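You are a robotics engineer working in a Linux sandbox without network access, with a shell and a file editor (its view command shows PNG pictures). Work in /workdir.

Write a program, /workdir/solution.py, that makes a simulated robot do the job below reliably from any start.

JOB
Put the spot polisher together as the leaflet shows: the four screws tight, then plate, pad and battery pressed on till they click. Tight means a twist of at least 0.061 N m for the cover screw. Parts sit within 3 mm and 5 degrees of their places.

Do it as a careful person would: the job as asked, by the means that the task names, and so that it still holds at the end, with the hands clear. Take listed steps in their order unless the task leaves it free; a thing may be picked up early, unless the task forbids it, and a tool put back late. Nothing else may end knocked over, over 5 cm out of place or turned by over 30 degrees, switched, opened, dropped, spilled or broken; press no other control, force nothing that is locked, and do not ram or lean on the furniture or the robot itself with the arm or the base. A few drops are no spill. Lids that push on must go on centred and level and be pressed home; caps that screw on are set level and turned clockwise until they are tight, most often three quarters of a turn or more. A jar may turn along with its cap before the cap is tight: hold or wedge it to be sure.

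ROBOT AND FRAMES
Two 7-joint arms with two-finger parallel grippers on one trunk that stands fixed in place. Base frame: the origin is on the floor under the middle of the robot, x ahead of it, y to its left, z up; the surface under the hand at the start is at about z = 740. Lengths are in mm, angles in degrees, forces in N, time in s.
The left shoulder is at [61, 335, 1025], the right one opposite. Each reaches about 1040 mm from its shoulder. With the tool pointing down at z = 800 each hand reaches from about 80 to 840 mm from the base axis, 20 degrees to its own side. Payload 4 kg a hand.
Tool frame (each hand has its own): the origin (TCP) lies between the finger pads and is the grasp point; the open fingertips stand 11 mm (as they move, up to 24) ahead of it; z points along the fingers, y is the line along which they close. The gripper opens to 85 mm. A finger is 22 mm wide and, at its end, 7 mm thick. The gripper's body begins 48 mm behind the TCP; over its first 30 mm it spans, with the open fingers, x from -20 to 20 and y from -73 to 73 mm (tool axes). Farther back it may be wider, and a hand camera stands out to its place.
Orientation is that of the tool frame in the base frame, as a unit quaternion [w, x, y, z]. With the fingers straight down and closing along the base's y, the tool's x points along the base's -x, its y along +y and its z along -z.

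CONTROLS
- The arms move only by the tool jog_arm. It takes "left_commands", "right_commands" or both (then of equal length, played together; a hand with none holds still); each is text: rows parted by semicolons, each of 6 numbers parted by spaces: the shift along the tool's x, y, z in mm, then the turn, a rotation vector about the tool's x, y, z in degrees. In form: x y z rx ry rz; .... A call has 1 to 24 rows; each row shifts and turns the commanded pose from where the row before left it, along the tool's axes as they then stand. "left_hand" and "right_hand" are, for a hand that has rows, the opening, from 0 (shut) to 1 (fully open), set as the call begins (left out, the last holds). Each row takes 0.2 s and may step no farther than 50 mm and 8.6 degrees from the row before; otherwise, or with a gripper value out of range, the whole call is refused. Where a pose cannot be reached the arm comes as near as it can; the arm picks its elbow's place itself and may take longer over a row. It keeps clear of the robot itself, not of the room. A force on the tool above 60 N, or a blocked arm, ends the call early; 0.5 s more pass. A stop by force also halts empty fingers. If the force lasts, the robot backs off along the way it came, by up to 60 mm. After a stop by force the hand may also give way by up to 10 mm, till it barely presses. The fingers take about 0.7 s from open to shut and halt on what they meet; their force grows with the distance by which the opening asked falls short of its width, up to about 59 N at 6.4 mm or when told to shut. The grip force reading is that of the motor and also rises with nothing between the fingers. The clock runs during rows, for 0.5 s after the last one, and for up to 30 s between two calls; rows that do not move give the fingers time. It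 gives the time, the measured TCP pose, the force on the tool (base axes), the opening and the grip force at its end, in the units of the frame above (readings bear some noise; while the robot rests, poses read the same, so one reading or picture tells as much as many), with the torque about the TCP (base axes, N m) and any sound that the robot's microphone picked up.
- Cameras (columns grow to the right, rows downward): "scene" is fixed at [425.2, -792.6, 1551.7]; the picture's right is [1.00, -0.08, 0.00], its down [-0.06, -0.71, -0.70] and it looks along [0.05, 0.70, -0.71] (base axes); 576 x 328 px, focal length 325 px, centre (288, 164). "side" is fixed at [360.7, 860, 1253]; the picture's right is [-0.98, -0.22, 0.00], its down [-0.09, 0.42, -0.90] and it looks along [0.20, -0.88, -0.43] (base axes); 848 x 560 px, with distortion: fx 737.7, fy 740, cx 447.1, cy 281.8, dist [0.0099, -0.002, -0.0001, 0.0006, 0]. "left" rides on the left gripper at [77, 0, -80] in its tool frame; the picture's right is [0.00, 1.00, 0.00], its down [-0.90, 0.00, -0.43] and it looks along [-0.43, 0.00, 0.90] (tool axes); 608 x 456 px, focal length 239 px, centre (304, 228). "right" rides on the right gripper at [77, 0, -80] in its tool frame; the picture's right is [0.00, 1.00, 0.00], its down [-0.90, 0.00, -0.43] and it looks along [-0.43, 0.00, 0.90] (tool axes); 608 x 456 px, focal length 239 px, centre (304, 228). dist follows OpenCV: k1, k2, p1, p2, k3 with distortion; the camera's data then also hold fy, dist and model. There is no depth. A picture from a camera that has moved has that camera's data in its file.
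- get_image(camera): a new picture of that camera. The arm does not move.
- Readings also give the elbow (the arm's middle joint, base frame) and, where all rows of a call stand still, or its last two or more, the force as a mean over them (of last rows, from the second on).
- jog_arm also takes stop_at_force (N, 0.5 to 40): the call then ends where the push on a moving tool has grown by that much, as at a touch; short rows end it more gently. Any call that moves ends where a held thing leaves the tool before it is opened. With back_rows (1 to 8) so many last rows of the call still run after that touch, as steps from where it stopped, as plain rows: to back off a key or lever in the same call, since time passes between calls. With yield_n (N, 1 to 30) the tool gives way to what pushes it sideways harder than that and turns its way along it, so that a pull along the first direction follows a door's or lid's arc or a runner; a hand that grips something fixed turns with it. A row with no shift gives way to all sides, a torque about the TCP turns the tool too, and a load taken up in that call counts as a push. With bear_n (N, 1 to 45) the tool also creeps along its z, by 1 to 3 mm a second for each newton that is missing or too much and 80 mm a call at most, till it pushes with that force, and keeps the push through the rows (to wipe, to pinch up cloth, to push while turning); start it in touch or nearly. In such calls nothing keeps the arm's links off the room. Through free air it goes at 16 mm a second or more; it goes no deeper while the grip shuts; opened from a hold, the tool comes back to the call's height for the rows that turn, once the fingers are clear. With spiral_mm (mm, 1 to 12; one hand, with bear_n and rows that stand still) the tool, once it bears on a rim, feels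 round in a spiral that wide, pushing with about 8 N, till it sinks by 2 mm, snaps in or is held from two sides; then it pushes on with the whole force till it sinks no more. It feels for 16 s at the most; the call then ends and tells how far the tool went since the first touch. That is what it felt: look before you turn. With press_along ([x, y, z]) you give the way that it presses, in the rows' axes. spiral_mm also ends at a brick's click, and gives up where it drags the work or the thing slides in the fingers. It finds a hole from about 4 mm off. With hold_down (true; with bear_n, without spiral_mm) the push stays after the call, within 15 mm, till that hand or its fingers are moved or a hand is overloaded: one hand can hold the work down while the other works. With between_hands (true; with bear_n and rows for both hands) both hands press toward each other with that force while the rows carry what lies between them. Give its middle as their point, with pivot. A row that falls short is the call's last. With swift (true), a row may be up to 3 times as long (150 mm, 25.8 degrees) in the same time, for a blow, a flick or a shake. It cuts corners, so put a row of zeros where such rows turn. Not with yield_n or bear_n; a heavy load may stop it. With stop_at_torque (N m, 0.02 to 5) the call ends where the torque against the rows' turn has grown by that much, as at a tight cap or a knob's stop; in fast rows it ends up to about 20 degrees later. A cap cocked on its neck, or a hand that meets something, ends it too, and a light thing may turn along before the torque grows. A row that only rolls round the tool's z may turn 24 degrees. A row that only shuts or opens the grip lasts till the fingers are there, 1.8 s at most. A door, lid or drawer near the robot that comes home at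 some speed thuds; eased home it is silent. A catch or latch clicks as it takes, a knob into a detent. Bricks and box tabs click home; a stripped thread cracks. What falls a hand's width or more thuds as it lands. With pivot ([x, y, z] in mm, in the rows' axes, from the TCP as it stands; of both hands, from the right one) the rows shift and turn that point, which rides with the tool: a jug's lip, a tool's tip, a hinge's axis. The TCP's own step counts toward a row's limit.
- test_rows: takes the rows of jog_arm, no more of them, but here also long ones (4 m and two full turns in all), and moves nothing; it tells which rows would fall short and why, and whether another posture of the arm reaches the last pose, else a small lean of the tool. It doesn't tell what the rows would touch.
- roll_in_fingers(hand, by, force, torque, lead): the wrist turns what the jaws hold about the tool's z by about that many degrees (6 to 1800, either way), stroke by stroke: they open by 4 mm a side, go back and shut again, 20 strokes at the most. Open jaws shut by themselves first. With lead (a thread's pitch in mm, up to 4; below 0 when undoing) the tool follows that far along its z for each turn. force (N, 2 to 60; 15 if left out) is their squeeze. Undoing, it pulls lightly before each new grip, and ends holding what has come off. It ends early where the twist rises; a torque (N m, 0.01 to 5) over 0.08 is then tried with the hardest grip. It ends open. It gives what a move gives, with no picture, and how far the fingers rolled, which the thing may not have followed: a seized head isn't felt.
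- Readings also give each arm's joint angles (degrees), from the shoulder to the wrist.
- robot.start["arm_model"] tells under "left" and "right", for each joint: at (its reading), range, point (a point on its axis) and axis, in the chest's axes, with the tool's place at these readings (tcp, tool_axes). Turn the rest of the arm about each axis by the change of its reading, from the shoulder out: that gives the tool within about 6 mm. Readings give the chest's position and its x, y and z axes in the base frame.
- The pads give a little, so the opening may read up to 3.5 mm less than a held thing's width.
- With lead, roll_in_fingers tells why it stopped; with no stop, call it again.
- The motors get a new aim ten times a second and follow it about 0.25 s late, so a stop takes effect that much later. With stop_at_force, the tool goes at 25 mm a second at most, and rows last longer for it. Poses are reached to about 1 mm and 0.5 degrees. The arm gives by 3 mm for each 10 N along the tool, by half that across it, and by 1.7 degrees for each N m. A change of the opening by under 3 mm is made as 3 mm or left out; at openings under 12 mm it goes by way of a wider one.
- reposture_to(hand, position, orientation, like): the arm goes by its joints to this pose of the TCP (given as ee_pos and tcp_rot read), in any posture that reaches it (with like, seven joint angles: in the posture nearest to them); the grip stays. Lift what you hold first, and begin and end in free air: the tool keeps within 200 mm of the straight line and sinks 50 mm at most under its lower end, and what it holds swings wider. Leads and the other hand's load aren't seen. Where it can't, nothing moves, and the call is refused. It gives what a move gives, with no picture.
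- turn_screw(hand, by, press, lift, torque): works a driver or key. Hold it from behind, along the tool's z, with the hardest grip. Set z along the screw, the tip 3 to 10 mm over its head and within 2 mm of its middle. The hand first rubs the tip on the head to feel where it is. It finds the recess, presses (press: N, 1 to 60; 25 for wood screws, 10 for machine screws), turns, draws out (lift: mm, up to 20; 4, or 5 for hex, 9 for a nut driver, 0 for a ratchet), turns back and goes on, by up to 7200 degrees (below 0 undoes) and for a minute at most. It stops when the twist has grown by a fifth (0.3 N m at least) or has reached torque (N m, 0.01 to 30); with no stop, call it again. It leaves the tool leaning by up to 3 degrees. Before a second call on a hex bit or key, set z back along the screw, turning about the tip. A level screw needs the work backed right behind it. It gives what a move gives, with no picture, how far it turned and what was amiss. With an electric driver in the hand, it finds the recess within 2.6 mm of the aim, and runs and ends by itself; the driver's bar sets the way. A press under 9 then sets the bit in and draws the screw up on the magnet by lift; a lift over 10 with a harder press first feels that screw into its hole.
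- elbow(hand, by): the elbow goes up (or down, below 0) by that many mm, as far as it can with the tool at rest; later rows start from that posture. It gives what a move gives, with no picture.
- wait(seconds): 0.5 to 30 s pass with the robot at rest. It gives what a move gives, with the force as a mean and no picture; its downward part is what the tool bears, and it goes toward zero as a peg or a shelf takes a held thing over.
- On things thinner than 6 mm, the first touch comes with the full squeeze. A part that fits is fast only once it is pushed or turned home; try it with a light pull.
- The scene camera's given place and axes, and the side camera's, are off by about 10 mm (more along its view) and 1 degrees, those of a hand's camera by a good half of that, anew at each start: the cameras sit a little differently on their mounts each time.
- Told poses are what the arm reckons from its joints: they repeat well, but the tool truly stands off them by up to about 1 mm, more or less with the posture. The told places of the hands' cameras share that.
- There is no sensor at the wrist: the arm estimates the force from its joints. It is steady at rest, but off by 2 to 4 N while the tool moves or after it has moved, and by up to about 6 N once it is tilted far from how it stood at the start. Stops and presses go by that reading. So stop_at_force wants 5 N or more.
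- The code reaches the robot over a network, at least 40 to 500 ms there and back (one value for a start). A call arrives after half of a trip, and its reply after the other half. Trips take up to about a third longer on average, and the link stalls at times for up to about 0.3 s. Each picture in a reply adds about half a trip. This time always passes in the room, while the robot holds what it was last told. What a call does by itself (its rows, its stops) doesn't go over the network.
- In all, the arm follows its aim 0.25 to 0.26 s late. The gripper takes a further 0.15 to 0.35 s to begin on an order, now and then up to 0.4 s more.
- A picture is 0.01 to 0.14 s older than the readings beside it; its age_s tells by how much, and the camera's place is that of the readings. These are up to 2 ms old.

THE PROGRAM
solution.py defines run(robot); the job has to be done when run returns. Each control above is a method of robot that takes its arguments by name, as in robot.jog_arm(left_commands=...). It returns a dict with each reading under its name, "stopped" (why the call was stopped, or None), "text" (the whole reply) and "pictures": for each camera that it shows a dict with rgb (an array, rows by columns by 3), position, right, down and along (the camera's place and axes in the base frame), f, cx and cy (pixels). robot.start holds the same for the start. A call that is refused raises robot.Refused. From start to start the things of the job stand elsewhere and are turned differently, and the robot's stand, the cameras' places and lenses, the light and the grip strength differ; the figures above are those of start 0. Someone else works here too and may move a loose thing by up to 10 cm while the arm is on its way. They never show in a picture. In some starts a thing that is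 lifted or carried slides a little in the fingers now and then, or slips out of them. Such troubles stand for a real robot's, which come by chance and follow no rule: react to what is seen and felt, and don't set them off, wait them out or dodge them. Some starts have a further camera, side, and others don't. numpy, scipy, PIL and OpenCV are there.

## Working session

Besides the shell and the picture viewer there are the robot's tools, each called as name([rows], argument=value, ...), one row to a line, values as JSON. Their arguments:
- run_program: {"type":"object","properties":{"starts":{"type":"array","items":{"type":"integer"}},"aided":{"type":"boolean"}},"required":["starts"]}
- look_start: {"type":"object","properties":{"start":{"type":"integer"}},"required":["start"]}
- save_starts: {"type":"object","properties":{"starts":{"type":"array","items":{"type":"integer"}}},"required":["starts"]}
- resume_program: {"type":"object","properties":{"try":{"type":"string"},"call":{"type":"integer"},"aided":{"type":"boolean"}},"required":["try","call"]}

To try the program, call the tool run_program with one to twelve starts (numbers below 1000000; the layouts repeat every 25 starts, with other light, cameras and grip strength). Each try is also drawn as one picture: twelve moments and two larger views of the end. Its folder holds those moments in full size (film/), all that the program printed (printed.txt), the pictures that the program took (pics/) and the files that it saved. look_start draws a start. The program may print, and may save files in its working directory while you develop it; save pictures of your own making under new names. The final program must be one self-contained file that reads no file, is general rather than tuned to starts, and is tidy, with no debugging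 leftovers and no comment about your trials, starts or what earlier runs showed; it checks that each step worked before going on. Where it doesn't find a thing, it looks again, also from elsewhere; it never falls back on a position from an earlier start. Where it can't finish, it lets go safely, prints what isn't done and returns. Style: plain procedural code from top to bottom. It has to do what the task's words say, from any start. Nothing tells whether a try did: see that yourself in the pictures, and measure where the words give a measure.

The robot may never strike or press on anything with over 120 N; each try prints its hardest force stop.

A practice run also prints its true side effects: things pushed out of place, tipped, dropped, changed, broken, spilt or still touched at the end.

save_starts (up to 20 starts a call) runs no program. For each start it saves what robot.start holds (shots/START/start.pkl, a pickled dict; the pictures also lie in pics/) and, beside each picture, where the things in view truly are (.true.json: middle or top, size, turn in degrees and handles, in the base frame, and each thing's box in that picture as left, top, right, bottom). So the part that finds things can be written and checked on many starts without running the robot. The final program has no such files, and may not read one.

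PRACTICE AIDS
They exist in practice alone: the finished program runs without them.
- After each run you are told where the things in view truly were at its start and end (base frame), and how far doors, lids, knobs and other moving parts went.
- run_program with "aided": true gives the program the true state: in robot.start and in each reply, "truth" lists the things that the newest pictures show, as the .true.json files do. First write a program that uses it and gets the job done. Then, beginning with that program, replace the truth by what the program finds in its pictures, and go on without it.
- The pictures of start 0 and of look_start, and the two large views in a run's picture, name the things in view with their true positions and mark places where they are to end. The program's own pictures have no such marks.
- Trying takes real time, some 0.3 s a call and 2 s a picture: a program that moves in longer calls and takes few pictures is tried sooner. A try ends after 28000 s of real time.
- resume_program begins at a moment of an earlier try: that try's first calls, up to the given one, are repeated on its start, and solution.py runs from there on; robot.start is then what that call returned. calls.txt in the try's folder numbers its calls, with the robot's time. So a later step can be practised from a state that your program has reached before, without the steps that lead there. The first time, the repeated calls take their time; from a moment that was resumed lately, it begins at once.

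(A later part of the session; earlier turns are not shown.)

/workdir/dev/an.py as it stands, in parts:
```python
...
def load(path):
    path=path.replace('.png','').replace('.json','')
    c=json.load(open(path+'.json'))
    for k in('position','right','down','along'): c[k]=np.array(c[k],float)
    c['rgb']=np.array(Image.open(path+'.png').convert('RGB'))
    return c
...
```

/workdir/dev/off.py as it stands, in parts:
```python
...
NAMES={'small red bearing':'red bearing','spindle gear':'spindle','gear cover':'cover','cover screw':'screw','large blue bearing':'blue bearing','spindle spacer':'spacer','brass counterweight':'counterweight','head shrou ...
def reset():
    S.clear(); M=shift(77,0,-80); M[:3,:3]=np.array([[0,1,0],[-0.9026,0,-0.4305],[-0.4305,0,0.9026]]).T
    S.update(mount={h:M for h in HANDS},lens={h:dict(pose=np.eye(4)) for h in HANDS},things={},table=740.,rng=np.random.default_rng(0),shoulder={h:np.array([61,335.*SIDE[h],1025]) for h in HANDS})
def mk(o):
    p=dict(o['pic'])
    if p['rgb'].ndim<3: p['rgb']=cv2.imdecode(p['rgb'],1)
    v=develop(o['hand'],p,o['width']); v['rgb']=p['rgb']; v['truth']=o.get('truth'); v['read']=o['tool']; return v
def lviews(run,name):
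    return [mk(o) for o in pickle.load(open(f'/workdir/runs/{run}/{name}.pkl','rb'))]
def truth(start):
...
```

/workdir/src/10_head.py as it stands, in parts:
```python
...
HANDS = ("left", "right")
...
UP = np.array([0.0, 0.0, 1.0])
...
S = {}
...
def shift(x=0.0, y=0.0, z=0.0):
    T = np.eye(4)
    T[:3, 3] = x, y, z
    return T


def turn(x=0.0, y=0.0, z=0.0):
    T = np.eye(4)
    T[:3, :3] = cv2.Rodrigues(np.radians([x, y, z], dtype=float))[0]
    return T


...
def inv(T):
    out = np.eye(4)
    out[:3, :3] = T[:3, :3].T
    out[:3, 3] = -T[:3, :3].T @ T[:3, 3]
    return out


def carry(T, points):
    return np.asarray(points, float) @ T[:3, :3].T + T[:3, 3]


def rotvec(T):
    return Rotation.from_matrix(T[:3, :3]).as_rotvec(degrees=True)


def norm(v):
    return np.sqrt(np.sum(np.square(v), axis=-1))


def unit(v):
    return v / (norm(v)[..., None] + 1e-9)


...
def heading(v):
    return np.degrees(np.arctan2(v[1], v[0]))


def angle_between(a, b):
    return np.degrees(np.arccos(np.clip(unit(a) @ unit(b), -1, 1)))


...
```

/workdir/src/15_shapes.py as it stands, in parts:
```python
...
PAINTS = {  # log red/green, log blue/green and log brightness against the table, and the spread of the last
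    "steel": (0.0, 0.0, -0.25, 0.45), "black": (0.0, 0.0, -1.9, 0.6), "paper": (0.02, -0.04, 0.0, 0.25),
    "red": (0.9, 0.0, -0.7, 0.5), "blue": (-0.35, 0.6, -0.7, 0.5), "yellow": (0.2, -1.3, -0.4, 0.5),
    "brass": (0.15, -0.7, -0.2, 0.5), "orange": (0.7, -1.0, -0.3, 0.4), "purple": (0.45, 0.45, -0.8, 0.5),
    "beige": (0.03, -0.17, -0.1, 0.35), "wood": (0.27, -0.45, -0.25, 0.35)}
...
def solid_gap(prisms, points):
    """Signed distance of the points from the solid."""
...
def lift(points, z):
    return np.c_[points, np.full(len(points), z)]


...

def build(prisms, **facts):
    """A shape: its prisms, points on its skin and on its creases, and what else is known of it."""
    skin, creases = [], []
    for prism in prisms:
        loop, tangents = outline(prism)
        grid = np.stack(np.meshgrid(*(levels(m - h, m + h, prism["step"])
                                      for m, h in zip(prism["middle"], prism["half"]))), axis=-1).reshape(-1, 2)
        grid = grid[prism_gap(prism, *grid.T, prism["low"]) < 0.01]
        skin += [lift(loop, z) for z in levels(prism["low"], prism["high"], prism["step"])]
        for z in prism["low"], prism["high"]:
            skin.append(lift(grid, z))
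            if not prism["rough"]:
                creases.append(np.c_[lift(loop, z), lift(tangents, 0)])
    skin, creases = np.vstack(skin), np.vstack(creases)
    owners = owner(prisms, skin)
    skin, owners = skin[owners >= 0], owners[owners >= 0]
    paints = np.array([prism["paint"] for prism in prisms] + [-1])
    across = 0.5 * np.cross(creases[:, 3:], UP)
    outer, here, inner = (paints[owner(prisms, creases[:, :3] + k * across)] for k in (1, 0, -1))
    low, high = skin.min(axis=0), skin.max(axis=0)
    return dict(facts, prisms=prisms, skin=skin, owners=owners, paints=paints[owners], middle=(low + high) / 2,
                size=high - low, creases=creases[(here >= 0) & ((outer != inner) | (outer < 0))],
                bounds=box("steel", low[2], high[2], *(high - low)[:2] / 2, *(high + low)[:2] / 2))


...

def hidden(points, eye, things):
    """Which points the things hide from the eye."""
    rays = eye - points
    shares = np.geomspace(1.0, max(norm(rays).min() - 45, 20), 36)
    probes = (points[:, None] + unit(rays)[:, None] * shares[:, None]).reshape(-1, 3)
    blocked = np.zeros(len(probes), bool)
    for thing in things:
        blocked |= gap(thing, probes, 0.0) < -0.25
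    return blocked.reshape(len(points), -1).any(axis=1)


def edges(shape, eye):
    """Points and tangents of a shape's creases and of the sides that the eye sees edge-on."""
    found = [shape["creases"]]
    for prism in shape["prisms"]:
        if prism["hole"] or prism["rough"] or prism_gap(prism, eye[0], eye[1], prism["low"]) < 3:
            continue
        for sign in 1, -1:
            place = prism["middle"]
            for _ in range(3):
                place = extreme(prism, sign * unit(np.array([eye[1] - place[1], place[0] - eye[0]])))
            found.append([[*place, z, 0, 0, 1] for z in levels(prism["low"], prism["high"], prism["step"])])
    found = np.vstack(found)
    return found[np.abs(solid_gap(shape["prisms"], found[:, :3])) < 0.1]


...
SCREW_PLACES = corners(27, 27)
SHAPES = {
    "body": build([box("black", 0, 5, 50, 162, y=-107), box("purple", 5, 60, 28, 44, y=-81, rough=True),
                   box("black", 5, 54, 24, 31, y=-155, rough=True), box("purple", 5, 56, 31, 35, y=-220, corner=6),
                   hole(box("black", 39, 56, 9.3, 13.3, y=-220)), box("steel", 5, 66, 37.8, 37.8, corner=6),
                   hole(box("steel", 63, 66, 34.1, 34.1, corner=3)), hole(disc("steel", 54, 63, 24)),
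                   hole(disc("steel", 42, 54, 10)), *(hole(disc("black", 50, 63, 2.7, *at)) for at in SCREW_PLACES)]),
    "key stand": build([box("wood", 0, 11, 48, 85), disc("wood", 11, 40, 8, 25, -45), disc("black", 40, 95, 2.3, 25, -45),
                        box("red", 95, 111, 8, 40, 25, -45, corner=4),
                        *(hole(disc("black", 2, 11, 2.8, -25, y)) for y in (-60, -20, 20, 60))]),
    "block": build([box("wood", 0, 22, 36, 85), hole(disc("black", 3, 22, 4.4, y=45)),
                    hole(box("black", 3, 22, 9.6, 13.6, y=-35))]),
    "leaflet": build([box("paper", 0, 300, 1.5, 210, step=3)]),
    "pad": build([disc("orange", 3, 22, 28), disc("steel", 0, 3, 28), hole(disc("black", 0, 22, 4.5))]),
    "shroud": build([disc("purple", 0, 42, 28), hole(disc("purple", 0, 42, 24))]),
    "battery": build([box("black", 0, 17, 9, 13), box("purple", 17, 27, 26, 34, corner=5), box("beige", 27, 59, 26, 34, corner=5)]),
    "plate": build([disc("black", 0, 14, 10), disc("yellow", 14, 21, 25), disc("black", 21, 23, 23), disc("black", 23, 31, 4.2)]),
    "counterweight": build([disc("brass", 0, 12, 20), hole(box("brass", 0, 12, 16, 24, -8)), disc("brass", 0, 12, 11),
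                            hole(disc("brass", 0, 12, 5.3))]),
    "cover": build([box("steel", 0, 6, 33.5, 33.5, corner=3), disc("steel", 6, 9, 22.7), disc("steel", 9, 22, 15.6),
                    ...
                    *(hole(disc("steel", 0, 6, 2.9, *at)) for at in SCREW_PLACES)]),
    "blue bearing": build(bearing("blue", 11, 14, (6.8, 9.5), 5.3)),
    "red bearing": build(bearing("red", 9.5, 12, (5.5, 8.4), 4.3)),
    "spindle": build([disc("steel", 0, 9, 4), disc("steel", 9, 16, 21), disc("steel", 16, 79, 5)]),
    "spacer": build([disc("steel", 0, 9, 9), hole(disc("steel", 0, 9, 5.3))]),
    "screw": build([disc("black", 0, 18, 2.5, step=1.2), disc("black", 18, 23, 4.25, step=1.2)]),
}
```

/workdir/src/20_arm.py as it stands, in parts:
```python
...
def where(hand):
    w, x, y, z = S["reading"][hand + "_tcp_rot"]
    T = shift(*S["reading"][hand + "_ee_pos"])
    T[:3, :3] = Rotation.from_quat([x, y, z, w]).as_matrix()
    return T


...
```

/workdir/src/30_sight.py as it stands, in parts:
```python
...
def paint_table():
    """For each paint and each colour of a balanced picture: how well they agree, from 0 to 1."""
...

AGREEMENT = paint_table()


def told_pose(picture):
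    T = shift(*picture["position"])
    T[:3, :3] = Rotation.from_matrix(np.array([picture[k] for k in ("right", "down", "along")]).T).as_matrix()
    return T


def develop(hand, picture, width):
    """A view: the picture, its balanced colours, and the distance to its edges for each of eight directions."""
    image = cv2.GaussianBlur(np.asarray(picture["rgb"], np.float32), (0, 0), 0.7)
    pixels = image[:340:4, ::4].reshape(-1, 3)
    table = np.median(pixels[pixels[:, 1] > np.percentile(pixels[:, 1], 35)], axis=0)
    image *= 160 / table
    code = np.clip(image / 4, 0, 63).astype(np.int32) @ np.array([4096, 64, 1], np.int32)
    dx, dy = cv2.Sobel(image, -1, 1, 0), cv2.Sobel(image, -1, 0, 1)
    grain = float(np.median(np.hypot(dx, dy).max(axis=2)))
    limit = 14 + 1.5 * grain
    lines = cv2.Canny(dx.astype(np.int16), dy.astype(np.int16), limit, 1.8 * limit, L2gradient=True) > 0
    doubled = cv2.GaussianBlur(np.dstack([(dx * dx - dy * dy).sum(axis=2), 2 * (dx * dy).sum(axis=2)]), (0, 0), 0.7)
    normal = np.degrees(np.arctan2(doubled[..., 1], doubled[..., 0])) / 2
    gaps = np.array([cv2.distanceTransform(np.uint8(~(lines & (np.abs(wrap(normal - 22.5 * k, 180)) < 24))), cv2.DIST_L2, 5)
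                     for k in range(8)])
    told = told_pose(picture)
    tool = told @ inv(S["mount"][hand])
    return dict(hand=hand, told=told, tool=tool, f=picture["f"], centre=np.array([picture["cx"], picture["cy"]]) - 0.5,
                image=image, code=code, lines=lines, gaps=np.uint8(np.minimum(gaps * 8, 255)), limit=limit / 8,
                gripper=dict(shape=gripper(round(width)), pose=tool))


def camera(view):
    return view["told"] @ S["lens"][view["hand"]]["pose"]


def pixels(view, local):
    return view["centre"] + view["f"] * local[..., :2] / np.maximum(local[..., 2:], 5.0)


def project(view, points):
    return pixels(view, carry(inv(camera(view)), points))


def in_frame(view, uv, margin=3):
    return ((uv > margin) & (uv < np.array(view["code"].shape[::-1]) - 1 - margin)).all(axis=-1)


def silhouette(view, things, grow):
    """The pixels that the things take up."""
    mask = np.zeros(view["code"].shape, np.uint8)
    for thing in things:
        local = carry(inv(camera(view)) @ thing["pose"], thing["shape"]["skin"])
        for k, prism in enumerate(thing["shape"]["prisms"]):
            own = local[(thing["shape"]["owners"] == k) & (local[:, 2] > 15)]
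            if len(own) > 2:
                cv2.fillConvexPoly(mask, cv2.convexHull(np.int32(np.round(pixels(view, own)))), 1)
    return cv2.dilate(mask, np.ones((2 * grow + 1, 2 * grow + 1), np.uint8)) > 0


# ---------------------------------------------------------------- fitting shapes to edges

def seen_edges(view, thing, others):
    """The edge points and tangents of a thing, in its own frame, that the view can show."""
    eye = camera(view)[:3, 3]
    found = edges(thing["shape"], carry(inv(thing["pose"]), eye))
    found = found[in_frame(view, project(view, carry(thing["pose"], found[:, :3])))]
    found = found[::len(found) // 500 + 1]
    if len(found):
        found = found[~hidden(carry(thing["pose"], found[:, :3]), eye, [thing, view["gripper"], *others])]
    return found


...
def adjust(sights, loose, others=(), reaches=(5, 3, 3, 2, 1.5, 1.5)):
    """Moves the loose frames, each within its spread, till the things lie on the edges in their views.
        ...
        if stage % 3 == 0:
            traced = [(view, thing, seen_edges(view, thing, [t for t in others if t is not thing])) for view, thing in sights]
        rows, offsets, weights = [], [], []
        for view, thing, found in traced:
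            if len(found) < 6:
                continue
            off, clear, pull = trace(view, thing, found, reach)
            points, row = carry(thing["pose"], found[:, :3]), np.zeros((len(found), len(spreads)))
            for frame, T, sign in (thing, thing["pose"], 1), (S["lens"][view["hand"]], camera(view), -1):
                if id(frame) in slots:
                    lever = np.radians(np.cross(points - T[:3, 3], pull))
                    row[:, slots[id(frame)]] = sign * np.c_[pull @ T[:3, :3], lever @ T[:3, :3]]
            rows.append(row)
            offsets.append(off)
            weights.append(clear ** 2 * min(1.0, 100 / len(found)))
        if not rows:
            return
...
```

```bash
cd /workdir && python3 - <<'E'
import re
s=open('src/30_sight.py').read()
s=s.replace('''    return dict(hand=hand, told=told, tool=tool, f=picture["f"]''','''    return dict(hand=hand, pose=told, tool=tool, f=picture["f"]''')
s=s.replace('return view["told"] @ S["lens"]','return view["pose"] @ S["lens"]')
s=s.replace('''            for frame, T, sign in (thing, thing["pose"], 1), (S["lens"][view["hand"]], camera(view), -1):''','''            for frame, T, sign in (thing, thing["pose"], 1), (S["lens"][view["hand"]], camera(view), -1), (view, view["pose"], -1):''')
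s=s.replace('''    found = found[in_frame(view, project(view, carry(thing["pose"], found[:, :3])))]
    found = found[::len(found) // 500 + 1]
    if len(found):
        found = found[~hidden(carry(thing["pose"], found[:, :3]), eye, [thing, view["gripper"], *others])]
    return found''','''    found = found[in_frame(view, project(view, carry(thing["pose"], found[:, :3])))]
    found = found[::len(found) // 700 + 1]
    if len(found):
        found = found[~hidden(carry(thing["pose"], found[:, :3]), eye, [thing, view["gripper"], *others])]
    return found''')
open('src/30_sight.py','w').write(s)
s=open('src/15_shapes.py').read()
s=s[:s.index('def hidden(')]+'''def hidden(points, eye, things):
    """Which points the things hide from the eye."""
    blocked = np.zeros(len(points), bool)
    for thing in things:
        shape, T = thing["shape"], inv(thing["pose"])
        starts, rays = carry(T, points), carry(T, eye) - carry(T, points)
        ways = unit(rays) + 1e-9
        walls = (shape["middle"] + np.array([-0.5, 0.5])[:, None, None] * shape["size"] - starts) / ways
        enter, leave = np.maximum(walls.min(axis=0).max(axis=1), 1), np.minimum(walls.max(axis=0).min(axis=1), norm(rays) - 45)
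        crossing = np.flatnonzero((enter < leave) & ~blocked)
        if len(crossing):
            shares = np.linspace(enter[crossing], leave[crossing], 30).T
            probes = starts[crossing, None] + shares[..., None] * ways[crossing, None]
            blocked[crossing] = (solid_gap(shape["prisms"], probes.reshape(-1, 3)).reshape(-1, 30) < -0.25).any(axis=1)
    return blocked


'''+s[s.index('def edges('):]
open('src/15_shapes.py','w').write(s)
E
cat > tmp/t2.py <<'E'
exec(open('/workdir/dev/off.py').read())
for run in ('008_start0','008_start5'):
  reset(); V=lviews(run,'survey')
  o=pickle.load(open(f'runs/{run}/survey.pkl','rb'))[3]; print([list(o['pic'][k]) for k in('position','down','along')])
  T={t['name']:t for v in V for t in v['truth']}
  H=np.array(T['tee hex key']['centre'])+[-25,435,0]; H[2]=740
  body=dict(shape=SHAPES['body'],pose=shift(*H)); ks=dict(shape=SHAPES['key stand'],pose=shift(*H+[0,-390,0])); bl=dict(shape=SHAPES['block'],pose=shift(*H+[130,-350,0]))
  th=[body,ks,bl]; P=[v['pose'].copy() for v in V]
  for mode in ('told','read'):
    for v,p in zip(V,P): v['pose']=p.copy() if mode=='told' else v['read']@S['mount']['left']
    P0=[v['pose'].copy() for v in V]
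    adjust([(v,x) for v in V for x in th],[(S['lens'][h],[5,5,15,1,1,1]) for h in HANDS],th,(12,12,8,8,5,3,2,2,1.5))
    adjust([(v,x) for v in V for x in th],[(S['lens'][h],[5,5,15,1,1,1]) for h in HANDS]+[(v,[1,1,1,.03,.03,.03]) for v in V],th,(3,2,2,1.5))
    print(mode,[(S['lens'][h]['pose'][:3,3],rotvec(S['lens'][h]['pose'])) for h in HANDS])
    for v,p in zip(V,P0): print('  ',v['hand'],v['pose'][:3,3]-p[:3,3])
E
python3 tmp/t2.py
```

```text
[[np.float64(712.0), np.float64(329.3), np.float64(1073.3)], [np.float64(-0.9979), np.float64(0.0013), np.float64(0.0643)], [np.float64(-0.0643), np.float64(-0.0001), np.float64(-0.9979)]]
told [(array([ -0.01,   1.74, -10.06]), array([ 0.  , -0.17,  0.32])), (array([-1.54, -0.3 ,  1.42]), array([-0.3 , -0.15, -0.29]))]
   left [-0.34  1.04 -0.26]
   right [2.34 0.63 0.83]
   left [ 0.29 -0.02 -0.12]
   left [-0.11  0.17  0.11]
   left [-0.03  0.77  0.01]
   left [-0.2  0.5  0.2]
   right [ 1.22 -0.34  0.15]
   right [ 0.67  1.02 -0.7 ]
   right [ 0.65  0.03 -0.31]
   right [1.1  0.84 0.53]
read [(array([  0.6 ,   1.7 , -10.82]), array([ 0.  , -0.12,  0.43])), (array([-1.32,  0.83,  2.04]), array([-0.27, -0.16, -0.29]))]
   left [-0.11 -0.31  0.25]
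   right [ 0.49 -0.34  0.41]
   left [ 0.28 -0.54  0.33]
   left [ 1.02  0.29 -0.53]
   left [-0.93 -0.75 -0.08]
   left [ 0.47  0.54 -0.06]
   right [-0.09  0.08  0.2 ]
   right [ 0.56  0.51 -0.18]
   right [-0.01 -1.74 -0.66]
   right [0.26 0.79 0.41]
[[np.float64(710.9), np.float64(330.5), np.float64(1072.3)], [np.float64(-0.9982), np.float64(-0.0016), np.float64(0.06)], [np.float64(-0.06), np.float64(0.002), np.float64(-0.9982)]]
told [(array([-3.14,  0.47, -1.51]), array([-0.09,  0.35,  0.28])), (array([ 0.21, -1.  , 12.52]), array([-0.21, -0.74,  0.08]))]
   left [ 0.24  0.51 -0.25]
   right [-1.25 -1.71 -0.24]
   left [ 0.6  -0.4  -0.05]
   left [-0.17  0.01 -0.07]
   left [-0.03  0.31  0.  ]
   left [0.4  0.39 0.28]
   right [-1.18 -0.48 -0.03]
   right [ 0.03 -0.97  0.34]
   right [-0.1  -0.94 -0.06]
   right [-0.26 -0.55 -0.02]
read [(array([-3.31,  0.74, -1.84]), array([-0.1 ,  0.47,  0.36])), (array([-0.45, -2.03, 12.68]), array([-0.27, -0.68,  0.02]))]
   left [-0.05  0.22  0.43]
   right [-0.25 -0.57 -0.  ]
   left [ 0.26  0.25 -0.74]
   left [ 1.41 -0.06 -0.14]
   left [-1.06 -0.03  0.37]
   left [-0.32  0.65  0.15]
   right [ 0.01 -0.09  0.37]
   right [ 0.39 -0.08  0.  ]
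   right [-0.04 -0.29 -0.3 ]
   right [-0.37 -0.15  0.05]
```

```bash
cd /workdir && cat > tmp/t2.py <<'E'
exec(open('/workdir/dev/off.py').read())
reset()
def pr(o,tag=''):
    T=told_pose(o['pic'])@inv(S['mount']['left']); D=inv(o['tool'])@T
    print(tag,o['hand'][0],o['tool'][:3,3].round(0),round(heading(o['tool'][:3,0])),'world',T[:3,3]-o['tool'][:3,3],rotvec(D))
for o in pickle.load(open(f'runs/008_start0/close.pkl','rb'))[:9]: pr(o)
for run in ('015_start0','011_start75'):
  for f in sorted(glob.glob(f'runs/{run}/x*.pkl'))[::2][:11]: pr(pickle.load(open(f,'rb')),os.path.basename(f)[:14])
E
python3 tmp/t2.py
```

```text
 l [580.  41. 850.] 0 world [-0.38 -0.64 -0.12] [ 0.01  0.01 -0.08]
 l [580.  41. 850.] 0 world [-0.26 -0.66  0.06] [-0.    0.03 -0.08]
 l [580.  41. 850.] 0 world [-0.26 -0.65  0.06] [-0.    0.03 -0.08]
 l [581.  41. 850.] 0 world [-0.09 -0.93 -0.01] [ 0.01  0.01 -0.08]
 l [581.  41. 850.] 0 world [-0.17 -0.85 -0.03] [-0.01  0.02 -0.08]
 l [581.  41. 850.] 0 world [-0.18 -0.84 -0.12] [-0.    0.02 -0.08]
 l [581.  41. 850.] 0 world [-0.17 -0.84 -0.13] [-0.    0.02 -0.08]
 l [581.  41. 850.] 0 world [-0.17 -0.94 -0.13] [-0.    0.02 -0.07]
 l [581.  41. 850.] 0 world [-0.17 -0.85 -0.13] [-0.    0.02 -0.08]
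x01_bearing_do l [580.  40. 940.] 0 world [ 0.07 -1.25  1.63] [-0.05  0.05 -0.02]
x03_cover_done l [580.  40. 939.] 0 world [ 0.07 -0.6  -0.07] [-0.07 -0.06  0.08]
x05_bearing_in r [577.  40. 854.] 0 world [-1.62 -0.53 -0.45] [-0.02  0.02 -0.05]
x07_spacer_don l [578.  40. 926.] 0 world [ 0.1  -1.16  0.09] [ 0.01  0.05 -0.02]
x09_shroud_don l [578.  41. 924.] 0 world [-0.14 -0.72 -0.33] [0.02 0.   0.  ]
x11_plate_pres r [584.  42. 886.] 0 world [-1.57 -0.39 -0.33] [ 0.01 -0.01 -0.1 ]
x13_plate_done r [583.  39. 891.] 0 world [-1.43 -0.3  -0.09] [ 0.05  0.03 -0.02]
x15_pad_presse r [586.  42. 892.] 0 world [-1.63 -0.19 -0.23] [ 0.04  0.02 -0.06]
x17_pad_done.p r [585.  40. 907.] 0 world [-1.7  -0.22 -0.06] [ 0.   -0.01  0.1 ]
x19_pack_press r [ 579. -180.  837.] -90 world [-1.44 -0.2  -0.31] [0.08 0.04 0.02]
x21_pack_done. r [ 580. -180.  925.] -90 world [-1.26 -0.    0.4 ] [ 0.06 -0.   -0.08]
x01_bearing_do l [581.  42. 940.] 0 world [-0.06  0.18  0.37] [-0.17  0.03  0.02]
x03_cover_done l [580.  40. 940.] 0 world [-0.18  0.55  0.19] [-0.18 -0.07  0.02]
x05_lifted.pkl l [ 490. -151.  795.] -87 world [-0.54  0.64  0.02] [-0.01  0.17 -0.07]
x08_in.pkl l [534.  13. 833.] 180 world [-0.29  0.48  0.18] [ 0.11  0.08 -0.03]
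x10_above.pkl l [552.  13. 879.] 45 world [-0.21  0.19  0.48] [-0.18 -0.17  0.14]
x12_rolled.pkl l [559.  -0. 844.] -64 world [-0.21  0.65 -0.08] [-0.11  0.18 -0.02]
x14_rolled.pkl l [559.  -0. 844.] -64 world [-0.21  0.65 -0.08] [-0.11  0.17 -0.02]
x16_rolled.pkl l [559.  -0. 844.] -64 world [-0.21  0.65 -0.08] [-0.11  0.17 -0.02]
```

```bash
cd /workdir && python3 - <<'E'
s=open('src/30_sight.py').read()
s=s.replace('''    told = told_pose(picture)
    tool = told @ inv(S["mount"][hand])
''','''    told = shift(*-S["bias"][hand]) @ told_pose(picture)
    tool = told @ inv(MOUNT)
''')
s=s.replace('''AGREEMENT = paint_table()
''','''AGREEMENT = paint_table()
MOUNT = shift(77, 0, -80) @ turn(y=-25.5) @ turn(z=90)
''')
a=s.index('def silhouette('); b=s.index('# ---------------------------------------------------------------- fitting')
s=s[:a]+'''def backdrop(view, things):
    """Notes in the view how deep the known things lie at each pixel; the gripper counts as right at the lens."""
    rows, columns = view["code"].shape
    depth = np.full((rows // 2, columns // 2), 1e4, np.float32)
    for thing in things:
        local = carry(inv(camera(view)) @ thing["pose"], thing["shape"]["skin"])
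        uv = pixels(view, local)
        shown = in_frame(view, uv, 0) & (local[:, 2] > 30)
        np.minimum.at(depth, tuple(np.int32(uv[shown, ::-1] / 2 + 0.25).T), np.float32(local[shown, 2]))
    depth = cv2.resize(cv2.erode(depth, np.ones((3, 3))), (columns, rows), interpolation=cv2.INTER_NEAREST)
    shape = view["gripper"]["shape"]
    local = carry(inv(camera(view)) @ view["tool"], shape["skin"])
    for k in range(len(shape["prisms"])):
        own = local[(shape["owners"] == k) & (local[:, 2] > 35)]
        if len(own) > 2:
            hull = cv2.convexHull(np.int32(np.round(pixels(view, own))))
            cv2.fillConvexPoly(depth, hull, 0.0)
            cv2.polylines(depth, [hull], True, 0.0, 7)
    view["depth"] = depth


'''+s[b:]
s+='''

# ---------------------------------------------------------------- searching for shapes

HEIGHTS = np.linspace(0.994, -0.994, 170)
DIRECTIONS = np.c_[np.cos(2.39996 * np.arange(170)), np.sin(2.39996 * np.arange(170)), HEIGHTS / np.sqrt(1 - HEIGHTS ** 2)]
DIRECTIONS = np.float32(unit(DIRECTIONS))
MARKS = 36
FLOOR = np.array([200.0, -700.0])


def some(rows, count, weights=None):
    return rows[S["rng"].choice(len(rows), count, len(rows) < count or weights is not None,
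                                None if weights is None else weights / weights.sum())]


def sketch(shape, direction):
    """As seen from a direction: some edge points, their neighbours along the edge, some skin points and their paints."""
    eye, thing = shape["middle"] + direction * (200 + shape["size"].max()), [dict(shape=shape, pose=np.eye(4))]
    lines = some(edges(shape, eye), 8 * MARKS)
    lines = np.resize(lines[~hidden(lines[:, :3], eye, thing)], (MARKS, 6))
    spots = some(np.arange(len(shape["skin"])), 8 * MARKS)
    facing = np.maximum(solid_gap(shape["prisms"], shape["skin"][spots] + 0.5 * direction), 0)
    spots = some(spots, MARKS, facing ** 2 * ~hidden(shape["skin"][spots], eye, thing) + 1e-9)
    return np.r_[lines[:, :3], shape["skin"][spots], lines[:, :3] + 0.5 * lines[:, 3:]], shape["paints"][spots]


def glance(views, shape, poses, slack):
    """How well each pose of a shape agrees with the views in edges and in colour; slack is in mm."""
    if "sketches" not in shape:
        shape["sketches"] = np.full((len(DIRECTIONS), 3 * MARKS, 3), np.nan, np.float32), np.zeros((len(DIRECTIONS), MARKS), int)
    points, paints = shape["sketches"]
    sums, counts = np.zeros((len(poses), 2)), np.zeros((len(poses), 2))
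    for view in views:
        T = np.float32(inv(camera(view)) @ poses)
        middle = T[:, :3, :3] @ np.float32(shape["middle"]) + T[:, :3, 3]
        shown = np.flatnonzero(in_frame(view, pixels(view, middle), -shape["size"].max() / 2) & (middle[:, 2] > 30))
        T, scale = T[shown], view["f"] / middle[shown, 2:]
        picks = np.argmax(-(middle[shown, None] @ T[:, :3, :3])[:, 0] @ DIRECTIONS.T, axis=1)
        for k in np.unique(picks[np.isnan(points[picks, 0, 0])]):
            points[k], paints[k] = sketch(shape, DIRECTIONS[k])
        local = points[picks] @ T[:, :3, :3].transpose(0, 2, 1) + T[:, None, :3, 3]
        uv = pixels(view, local)
        along, uv = uv[:, 2 * MARKS:] - uv[:, :MARKS], uv[:, :2 * MARKS]
        inside = in_frame(view, uv)
        at = np.where(inside, np.int32(uv[..., 1] + 0.5) * view["code"].shape[1] + np.int32(uv[..., 0] + 0.5), 0)
        seen = (inside & (view["depth"].ravel()[at] > local[:, :2 * MARKS, 2] - 9)) * np.minimum(scale, 2) / MARKS
        slant = np.int32(np.arctan2(along[..., 1], along[..., 0]) * (8 / np.pi) + 12.5) % 8
        misses = view["gaps"].reshape(8, -1)[slant, at[:, :MARKS]] / (8.8 + 8 * slack * scale)
        marks = np.c_[1 / (1 + misses ** 4), AGREEMENT[paints[picks], view["code"].ravel()[at[:, MARKS:]]]]
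        sums[shown] += (marks * seen).reshape(-1, 2, MARKS).sum(axis=2)
        counts[shown] += seen.reshape(-1, 2, MARKS).sum(axis=2)
    return sums / (counts + 0.15)


def merit(marks):
    return marks[..., 0] * (0.4 + 0.6 * np.minimum(marks[..., 1] / 0.6, 1))


def cells(points):
    return tuple(np.moveaxis(np.int32(np.clip((points[..., :2] - FLOOR) / 2, 0, (499, 699))), -1, 0))


def relief(things):
    """The height of the table and the things on it, in cells of 2 mm."""
    ground = np.full((500, 700), S["table"], np.float32)
    for thing in things:
        points = carry(thing["pose"], thing["shape"]["skin"])
        np.maximum.at(ground, cells(points), np.float32(points[:, 2]))
    return cv2.morphologyEx(ground, cv2.MORPH_CLOSE, np.ones((3, 3)))


def rest(shape, poses, ground):
    """Lets each pose down, or raises it, till the shape rests on the ground."""
    if "feet" not in shape:
        shape["feet"] = np.unique(shape["skin"][np.argmax(shape["skin"] @ DIRECTIONS.T, axis=0)], axis=0)
    feet = shape["feet"] @ poses[:, :3, :3].transpose(0, 2, 1) + poses[:, None, :3, 3]
    poses[:, 2, 3] += (ground[cells(feet)] - feet[..., 2]).max(axis=1)
    return poses


def guesses(views, shape, count, tumbled, region):
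    """Poses that put a point of the shape on a pixel of its colour, with the middle inside the region."""
    found = []
    for cue in shape["cues"]:
        paint, rays = list(PAINTS).index(cue), []
        for view in views:
            weights = AGREEMENT[paint, view["code"]] ** 2 * (view["depth"] > 0) * np.where(view["depth"] < 1e4, 0.1, 1)
            if not any(PAINTS[cue][:2]) or cue == "paper":
                weights *= view["gaps"].min(axis=0) < 14
            v, u = np.nonzero(weights > 0.02)
            T = camera(view)
            ways = lift((np.c_[u, v] - view["centre"]) / view["f"], 1) @ T[:3, :3].T
            depth = np.minimum(view["depth"][v, u], (T[2, 3] - S["table"]) / np.maximum(-ways[:, 2], 0.05))
            spots = T[:3, 3] + ways * depth[:, None]
            inside = (np.abs(spots[:, :2] - region[0]) < region[1] + shape["size"].max()).all(axis=1)
            rays.append(np.c_[spots, ways / -np.maximum(-ways[:, 2:], 0.05), weights[v, u]][inside])
        rays = np.vstack(rays)
        if len(rays):
            rays = some(rays, count // len(shape["cues"]), rays[:, 6])
            attitudes = Rotation.random(len(rays), S["rng"]) if tumbled else Rotation.from_euler(
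                "yz", np.c_[np.full(len(rays), shape["lie"]), S["rng"].uniform(0, 360, len(rays))], degrees=True)
            poses = np.tile(np.eye(4), (len(rays), 1, 1))
            poses[:, :3, :3] = attitudes.as_matrix()
            anchors = attitudes.apply(some(shape["skin"][shape["paints"] == paint], len(rays)))
            above = rest(shape, poses, np.zeros((500, 700)))[:, 2, 3] + anchors[:, 2]
            poses[:, :3, 3] = rays[:, :3] + rays[:, 3:6] * above[:, None] * (1, 1, 1) - anchors
            found.append(poses[(np.abs(poses[:, :2, :3] @ shape["middle"] + poses[:, :2, 3] - region[0]) < region[1]).all(axis=1)])
    return np.vstack(found) if found else np.zeros((0, 4, 4))


def shake(shape, poses, reach, tumbled):
    """The poses, each moved about by some reach."""
    sizes = reach * S["rng"].uniform(0.2, 1, (len(poses), 1))
    spins = S["rng"].normal(size=(len(poses), 3)) * sizes / (0.35 * shape["size"].max()) * (tumbled, tumbled, 1)
    out = poses.copy()
    out[:, :3, :3] = Rotation.from_rotvec(spins).as_matrix() @ poses[:, :3, :3]
    out[:, :3, 3] += (poses - out)[:, :3, :3] @ shape["middle"] + S["rng"].normal(size=(len(poses), 3)) * sizes
    return out


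def search(views, shape, others, tumbled, region):
    """The few poses of a shape, resting on the table or on the other things, that agree best with the views."""
    ground = cv2.erode(relief(others), np.ones((3, 3)))
    for view in views:
        backdrop(view, others)
    poses = guesses(views, shape, 12000 if tumbled else 3000, tumbled, region)
    if not len(poses):
        return poses
    first = 2 + shape["size"].max() / 22
    for slack, keep in zip(np.geomspace(first, 0.8, 12 if tumbled else 7), np.geomspace(200 if tumbled else 70, 8, 12)):
        poses = rest(shape, poses, ground)
        poses = poses[np.argsort(-merit(glance(views, shape, poses, slack)))]
        places = (poses[:, :2, :3] @ shape["middle"] + poses[:, :2, 3]) / (3 * first)
        kinds = np.c_[places, 1.5 * poses[:, :3, 2], poses[:, :2, 0] * (shape["turns"] < 5)]
        best = poses[np.sort(np.unique(np.round(kinds), axis=0, return_index=True)[1])[:int(keep)]]
        poses = np.vstack([best, shake(shape, np.repeat(best, 12, axis=0), slack, tumbled),
                           shake(shape, np.repeat(best[:8], 25, axis=0), slack, tumbled)])
    return best[:6]
'''
s=s.replace('ways / -np.maximum(-ways[:, 2:], 0.05)','ways / np.minimum(ways[:, 2:], -0.05)').replace(' * above[:, None] * (1, 1, 1) - anchors',' * above[:, None] - anchors')
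open('src/30_sight.py','w').write(s)
s=open('src/15_shapes.py').read()
s=s.replace('def build(prisms, **facts):','def build(prisms, cues=(), turns=24, lie=0, **facts):').replace('return dict(facts, prisms=prisms,','return dict(facts, cues=cues, turns=turns, lie=lie, prisms=prisms,')
s=s.replace('for at in SCREW_PLACES)]),\n    "key','for at in SCREW_PLACES)], ["purple"], 1),\n    "key')
s=s.replace('(-60, -20, 20, 60))]),','(-60, -20, 20, 60))], ["wood"], 1),').replace('y=-35))]),','y=-35))], ["wood"], 1),').replace('step=3)]),','step=3)], ["paper"], 1, 30),')
s=s.replace('22, 4.5))]),','22, 4.5))], ["orange"]),').replace('0, 42, 24))]),','0, 42, 24))], ["purple"]),').replace('34, corner=5)]),','34, corner=5)], ["purple", "beige"], 2),').replace('31, 4.2)]),','31, 4.2)], ["yellow"]),')
s=s.replace('12, 5.3))]),','12, 5.3))], ["brass"], 1),').replace('for at in SCREW_PLACES)]),','for at in SCREW_PLACES)], ["steel"], 4),').replace('9.5), 5.3)),','9.5), 5.3), ["blue"]),').replace('8.4), 4.3)),','8.4), 4.3), ["red"]),')
s=s.replace('79, 5)]),','79, 5)], ["steel"]),').replace('9, 5.3))]),','9, 5.3))], ["steel"]),').replace('step=1.2)]),','step=1.2)], ["black"], lie=84),')
open('src/15_shapes.py','w').write(s)
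s=open('dev/off.py').read()
s=s.replace("S.update(mount={h:M for h in HANDS},","S.update(bias={h:np.zeros(3) for h in HANDS},")
s=s.replace('''    return [mk(o) for o in pickle.load(open(f'/workdir/runs/{run}/{name}.pkl','rb'))]''','''    O=pickle.load(open(f'/workdir/runs/{run}/{name}.pkl','rb'))
    if name=='survey':
        for o in O[:2]: S['bias'][o['hand']]=(told_pose(o['pic'])@inv(MOUNT))[:3,3]-o['tool'][:3,3]
    return [mk(o) for o in O]''')
s+='''
RUNS=['008_start%d'%k for k in (0,1,4,5,6,7,9,14,17,18,20,22)]
def truths(V):
    out={}
    for v in V:
        for t in v['truth'] or []: out[(t['name'],)+tuple(np.round(np.array(t['centre'])/ (1 if t['name']=='cover screw' else 1e4)))]=t
    return list(out.values())
def true_fixture(T):
    H=np.array([t['centre'] for t in T if t['name']=='tee hex key'][0])+[-25,435,0]; H[2]=740
    return {k:dict(shape=SHAPES[k],pose=shift(*H+d)) for k,d in (('body',[0,0,0]),('key stand',[0,-390,0]),('block',[130,-350,0]))}
def mid(t): return carry(t['pose'],t['shape']['middle'])
def tilt(t): return angle_between(t['pose'][:3,2],UP)
'''
open('dev/off.py','w').write(s)
E
cat > tmp/t3.py <<'E'
exec(open('/workdir/dev/off.py').read())
reset(); print(MOUNT)
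out={}
for run in RUNS:
    reset(); V=lviews(run,'survey'); T=truths(V); F=true_fixture(T); th=list(F.values())
    L=[(S['lens'][h],[5,5,15,1,1,1]) for h in HANDS]
    adjust([(v,x) for v in V for x in th],L,th,(16,16,12,8,8,5,3,2,2))
    if os.path.exists(f'runs/{run}/close.pkl'): 
        V+=[mk(o) for o in pickle.load(open(f'runs/{run}/close.pkl','rb')) if isinstance(o['truth'],list)]
    adjust([(v,x) for v in V for x in th],L+[(v,[.4,.4,.4,.03,.03,.03]) for v in V],th,(3,2,2,1.5))
    print(run,[(S['lens'][h]['pose'][:3,3],rotvec(S['lens'][h]['pose'])) for h in HANDS])
    parts=[]
    for t in T:
        k=NAMES.get(t['name'])
        if not k: continue
        sh=SHAPES[k]; c=np.array(t['centre'])
        P=search(V,sh,th,t['tilt']>8 and k!='screw' or k=='screw' and t['tilt']<60,(c[:2],np.array([12,12])))
        if not len(P): print('  none',k); continue
        x=dict(shape=sh,pose=P[0],kind=k); up=t['tilt']<3
        adjust([(v,x) for v in V],[(x,[2,2,.01 if up else 2,.01 if up else 3,.01 if up else 3,4])],th,(2,2,1.5))
        e=mid(x)-c
        if norm(e)>2 or t['tilt']>8 and k!='screw': print('  ',k,e,'tilt %.0f true'%tilt(x),t['tilt'],glance(V,sh,x['pose'][None],.8)[0])
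        parts.append((k,x['pose'],up))
    out[run]=dict(lens={h:S['lens'][h]['pose'] for h in HANDS},views=[v['pose'] for v in V],parts=parts)
pickle.dump(out,open('tmp/fit.pkl','wb'))
E
time python3 tmp/t3.py
```

```text
[[  0.    -0.9   -0.43  77.  ]
 [  1.     0.     0.     0.  ]
 [  0.    -0.43   0.9  -80.  ]
 [  0.     0.     0.     1.  ]]
008_start0 [(array([  0.25,   1.66, -10.06]), array([ 0.02, -0.17,  0.34])), (array([-1.48,  0.96,  1.84]), array([-0.25, -0.16, -0.29]))]
008_start1 [(array([-1.39,  0.79, 11.3 ]), array([ 0.48, -0.39,  0.3 ])), (array([ 5.82,  0.89, -0.82]), array([-0.12, -0.11,  0.53]))]
   battery [2.33 0.22 2.18] tilt 38 true 37 [0.7  0.72]
008_start4 [(array([-0.45,  2.51, -4.54]), array([-0.19,  0.07,  0.01])), (array([-3.58,  1.21, -1.34]), array([0.24, 0.12, 0.01]))]
   spindle [-0.38 -0.38  0.06] tilt 36 true 36 [0.75 0.51]
008_start5 [(array([-3.62,  1.09, -1.18]), array([-0.04,  0.39,  0.31])), (array([-0.62, -1.4 , 12.54]), array([-0.17, -0.73,  0.04]))]
   spindle [-0.74  0.07 -0.1 ] tilt 107 true 105 [0.71 0.49]
   battery [ 0.5  -4.12  0.5 ] tilt 0 true 0 [0.64 0.76]
008_start6 [(array([-1.16,  8.68, 21.08]), array([ 0.11, -0.13, -0.01])), (array([  0.41,  -3.44, -15.8 ]), array([-0.47, -0.44, -0.2 ]))]
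   screw [-1.81 -1.22 -0.92] tilt 83 true 83 [0.7  0.22]
008_start7 [(array([-2.55, -3.71, -6.86]), array([ 0.33,  0.26, -0.11])), (array([-0.2 , -1.22, -3.65]), array([-0.4 ,  0.11,  0.18]))]
   spindle [-0.01 -0.27 -0.2 ] tilt 28 true 29 [0.74 0.28]
   battery [-1.27 -1.84  0.5 ] tilt 0 true 0 [0.65 0.68]
008_start9 [(array([ 4.73, -0.77,  4.42]), array([ 0.45, -0.48,  0.39])), (array([-2.3 , -0.86, -3.33]), array([-0.37,  0.26, -0.1 ]))]
   battery [ 2.21 -0.63  3.24] tilt 3 true 7 [0.62 0.78]
008_start14 [(array([ -2.18,  -3.35, -12.77]), array([ 0.26, -0.36, -0.31])), (array([ 4.93, -1.03,  1.21]), array([0.07, 0.37, 0.08]))]
  none screw
   battery [-0.01 -0.28  0.47] tilt 43 true 37 [0.71 0.79]
008_start17 [(array([5.99, 5.25, 4.49]), array([-0.22, -0.25, -0.13])), (array([ 4.96,  2.29, -8.59]), array([-0.16, -0.15,  0.4 ]))]
   spindle [ 0.69 -0.04 -0.01] tilt 106 true 105 [0.83 0.36]
008_start18 [(array([-2.93,  0.04,  4.45]), array([-0.12,  0.05, -0.08])), (array([ 3.86,  2.87, -1.  ]), array([ 0.33, -0.92, -0.11]))]
   battery [-1.7  -2.14  1.04] tilt 32 true 35 [0.72 0.64]
008_start20 [(array([-4.56, -0.16,  8.35]), array([-0.22,  0.18,  0.22])), (array([ -3.81,  -2.22, -13.29]), array([-0.51,  0.31,  0.07]))]
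008_start22 [(array([-2.39, -5.64, -1.18]), array([ 0.29, -0.08,  0.1 ])), (array([-3.85, -4.55, -3.63]), array([-0.2 ,  0.13,  0.21]))]
   battery [-0.86 -3.31  0.5 ] tilt 0 true 0 [0.68 0.68]
real	2m0.375s
user	2m36.387s
sys	0m1.543s
```

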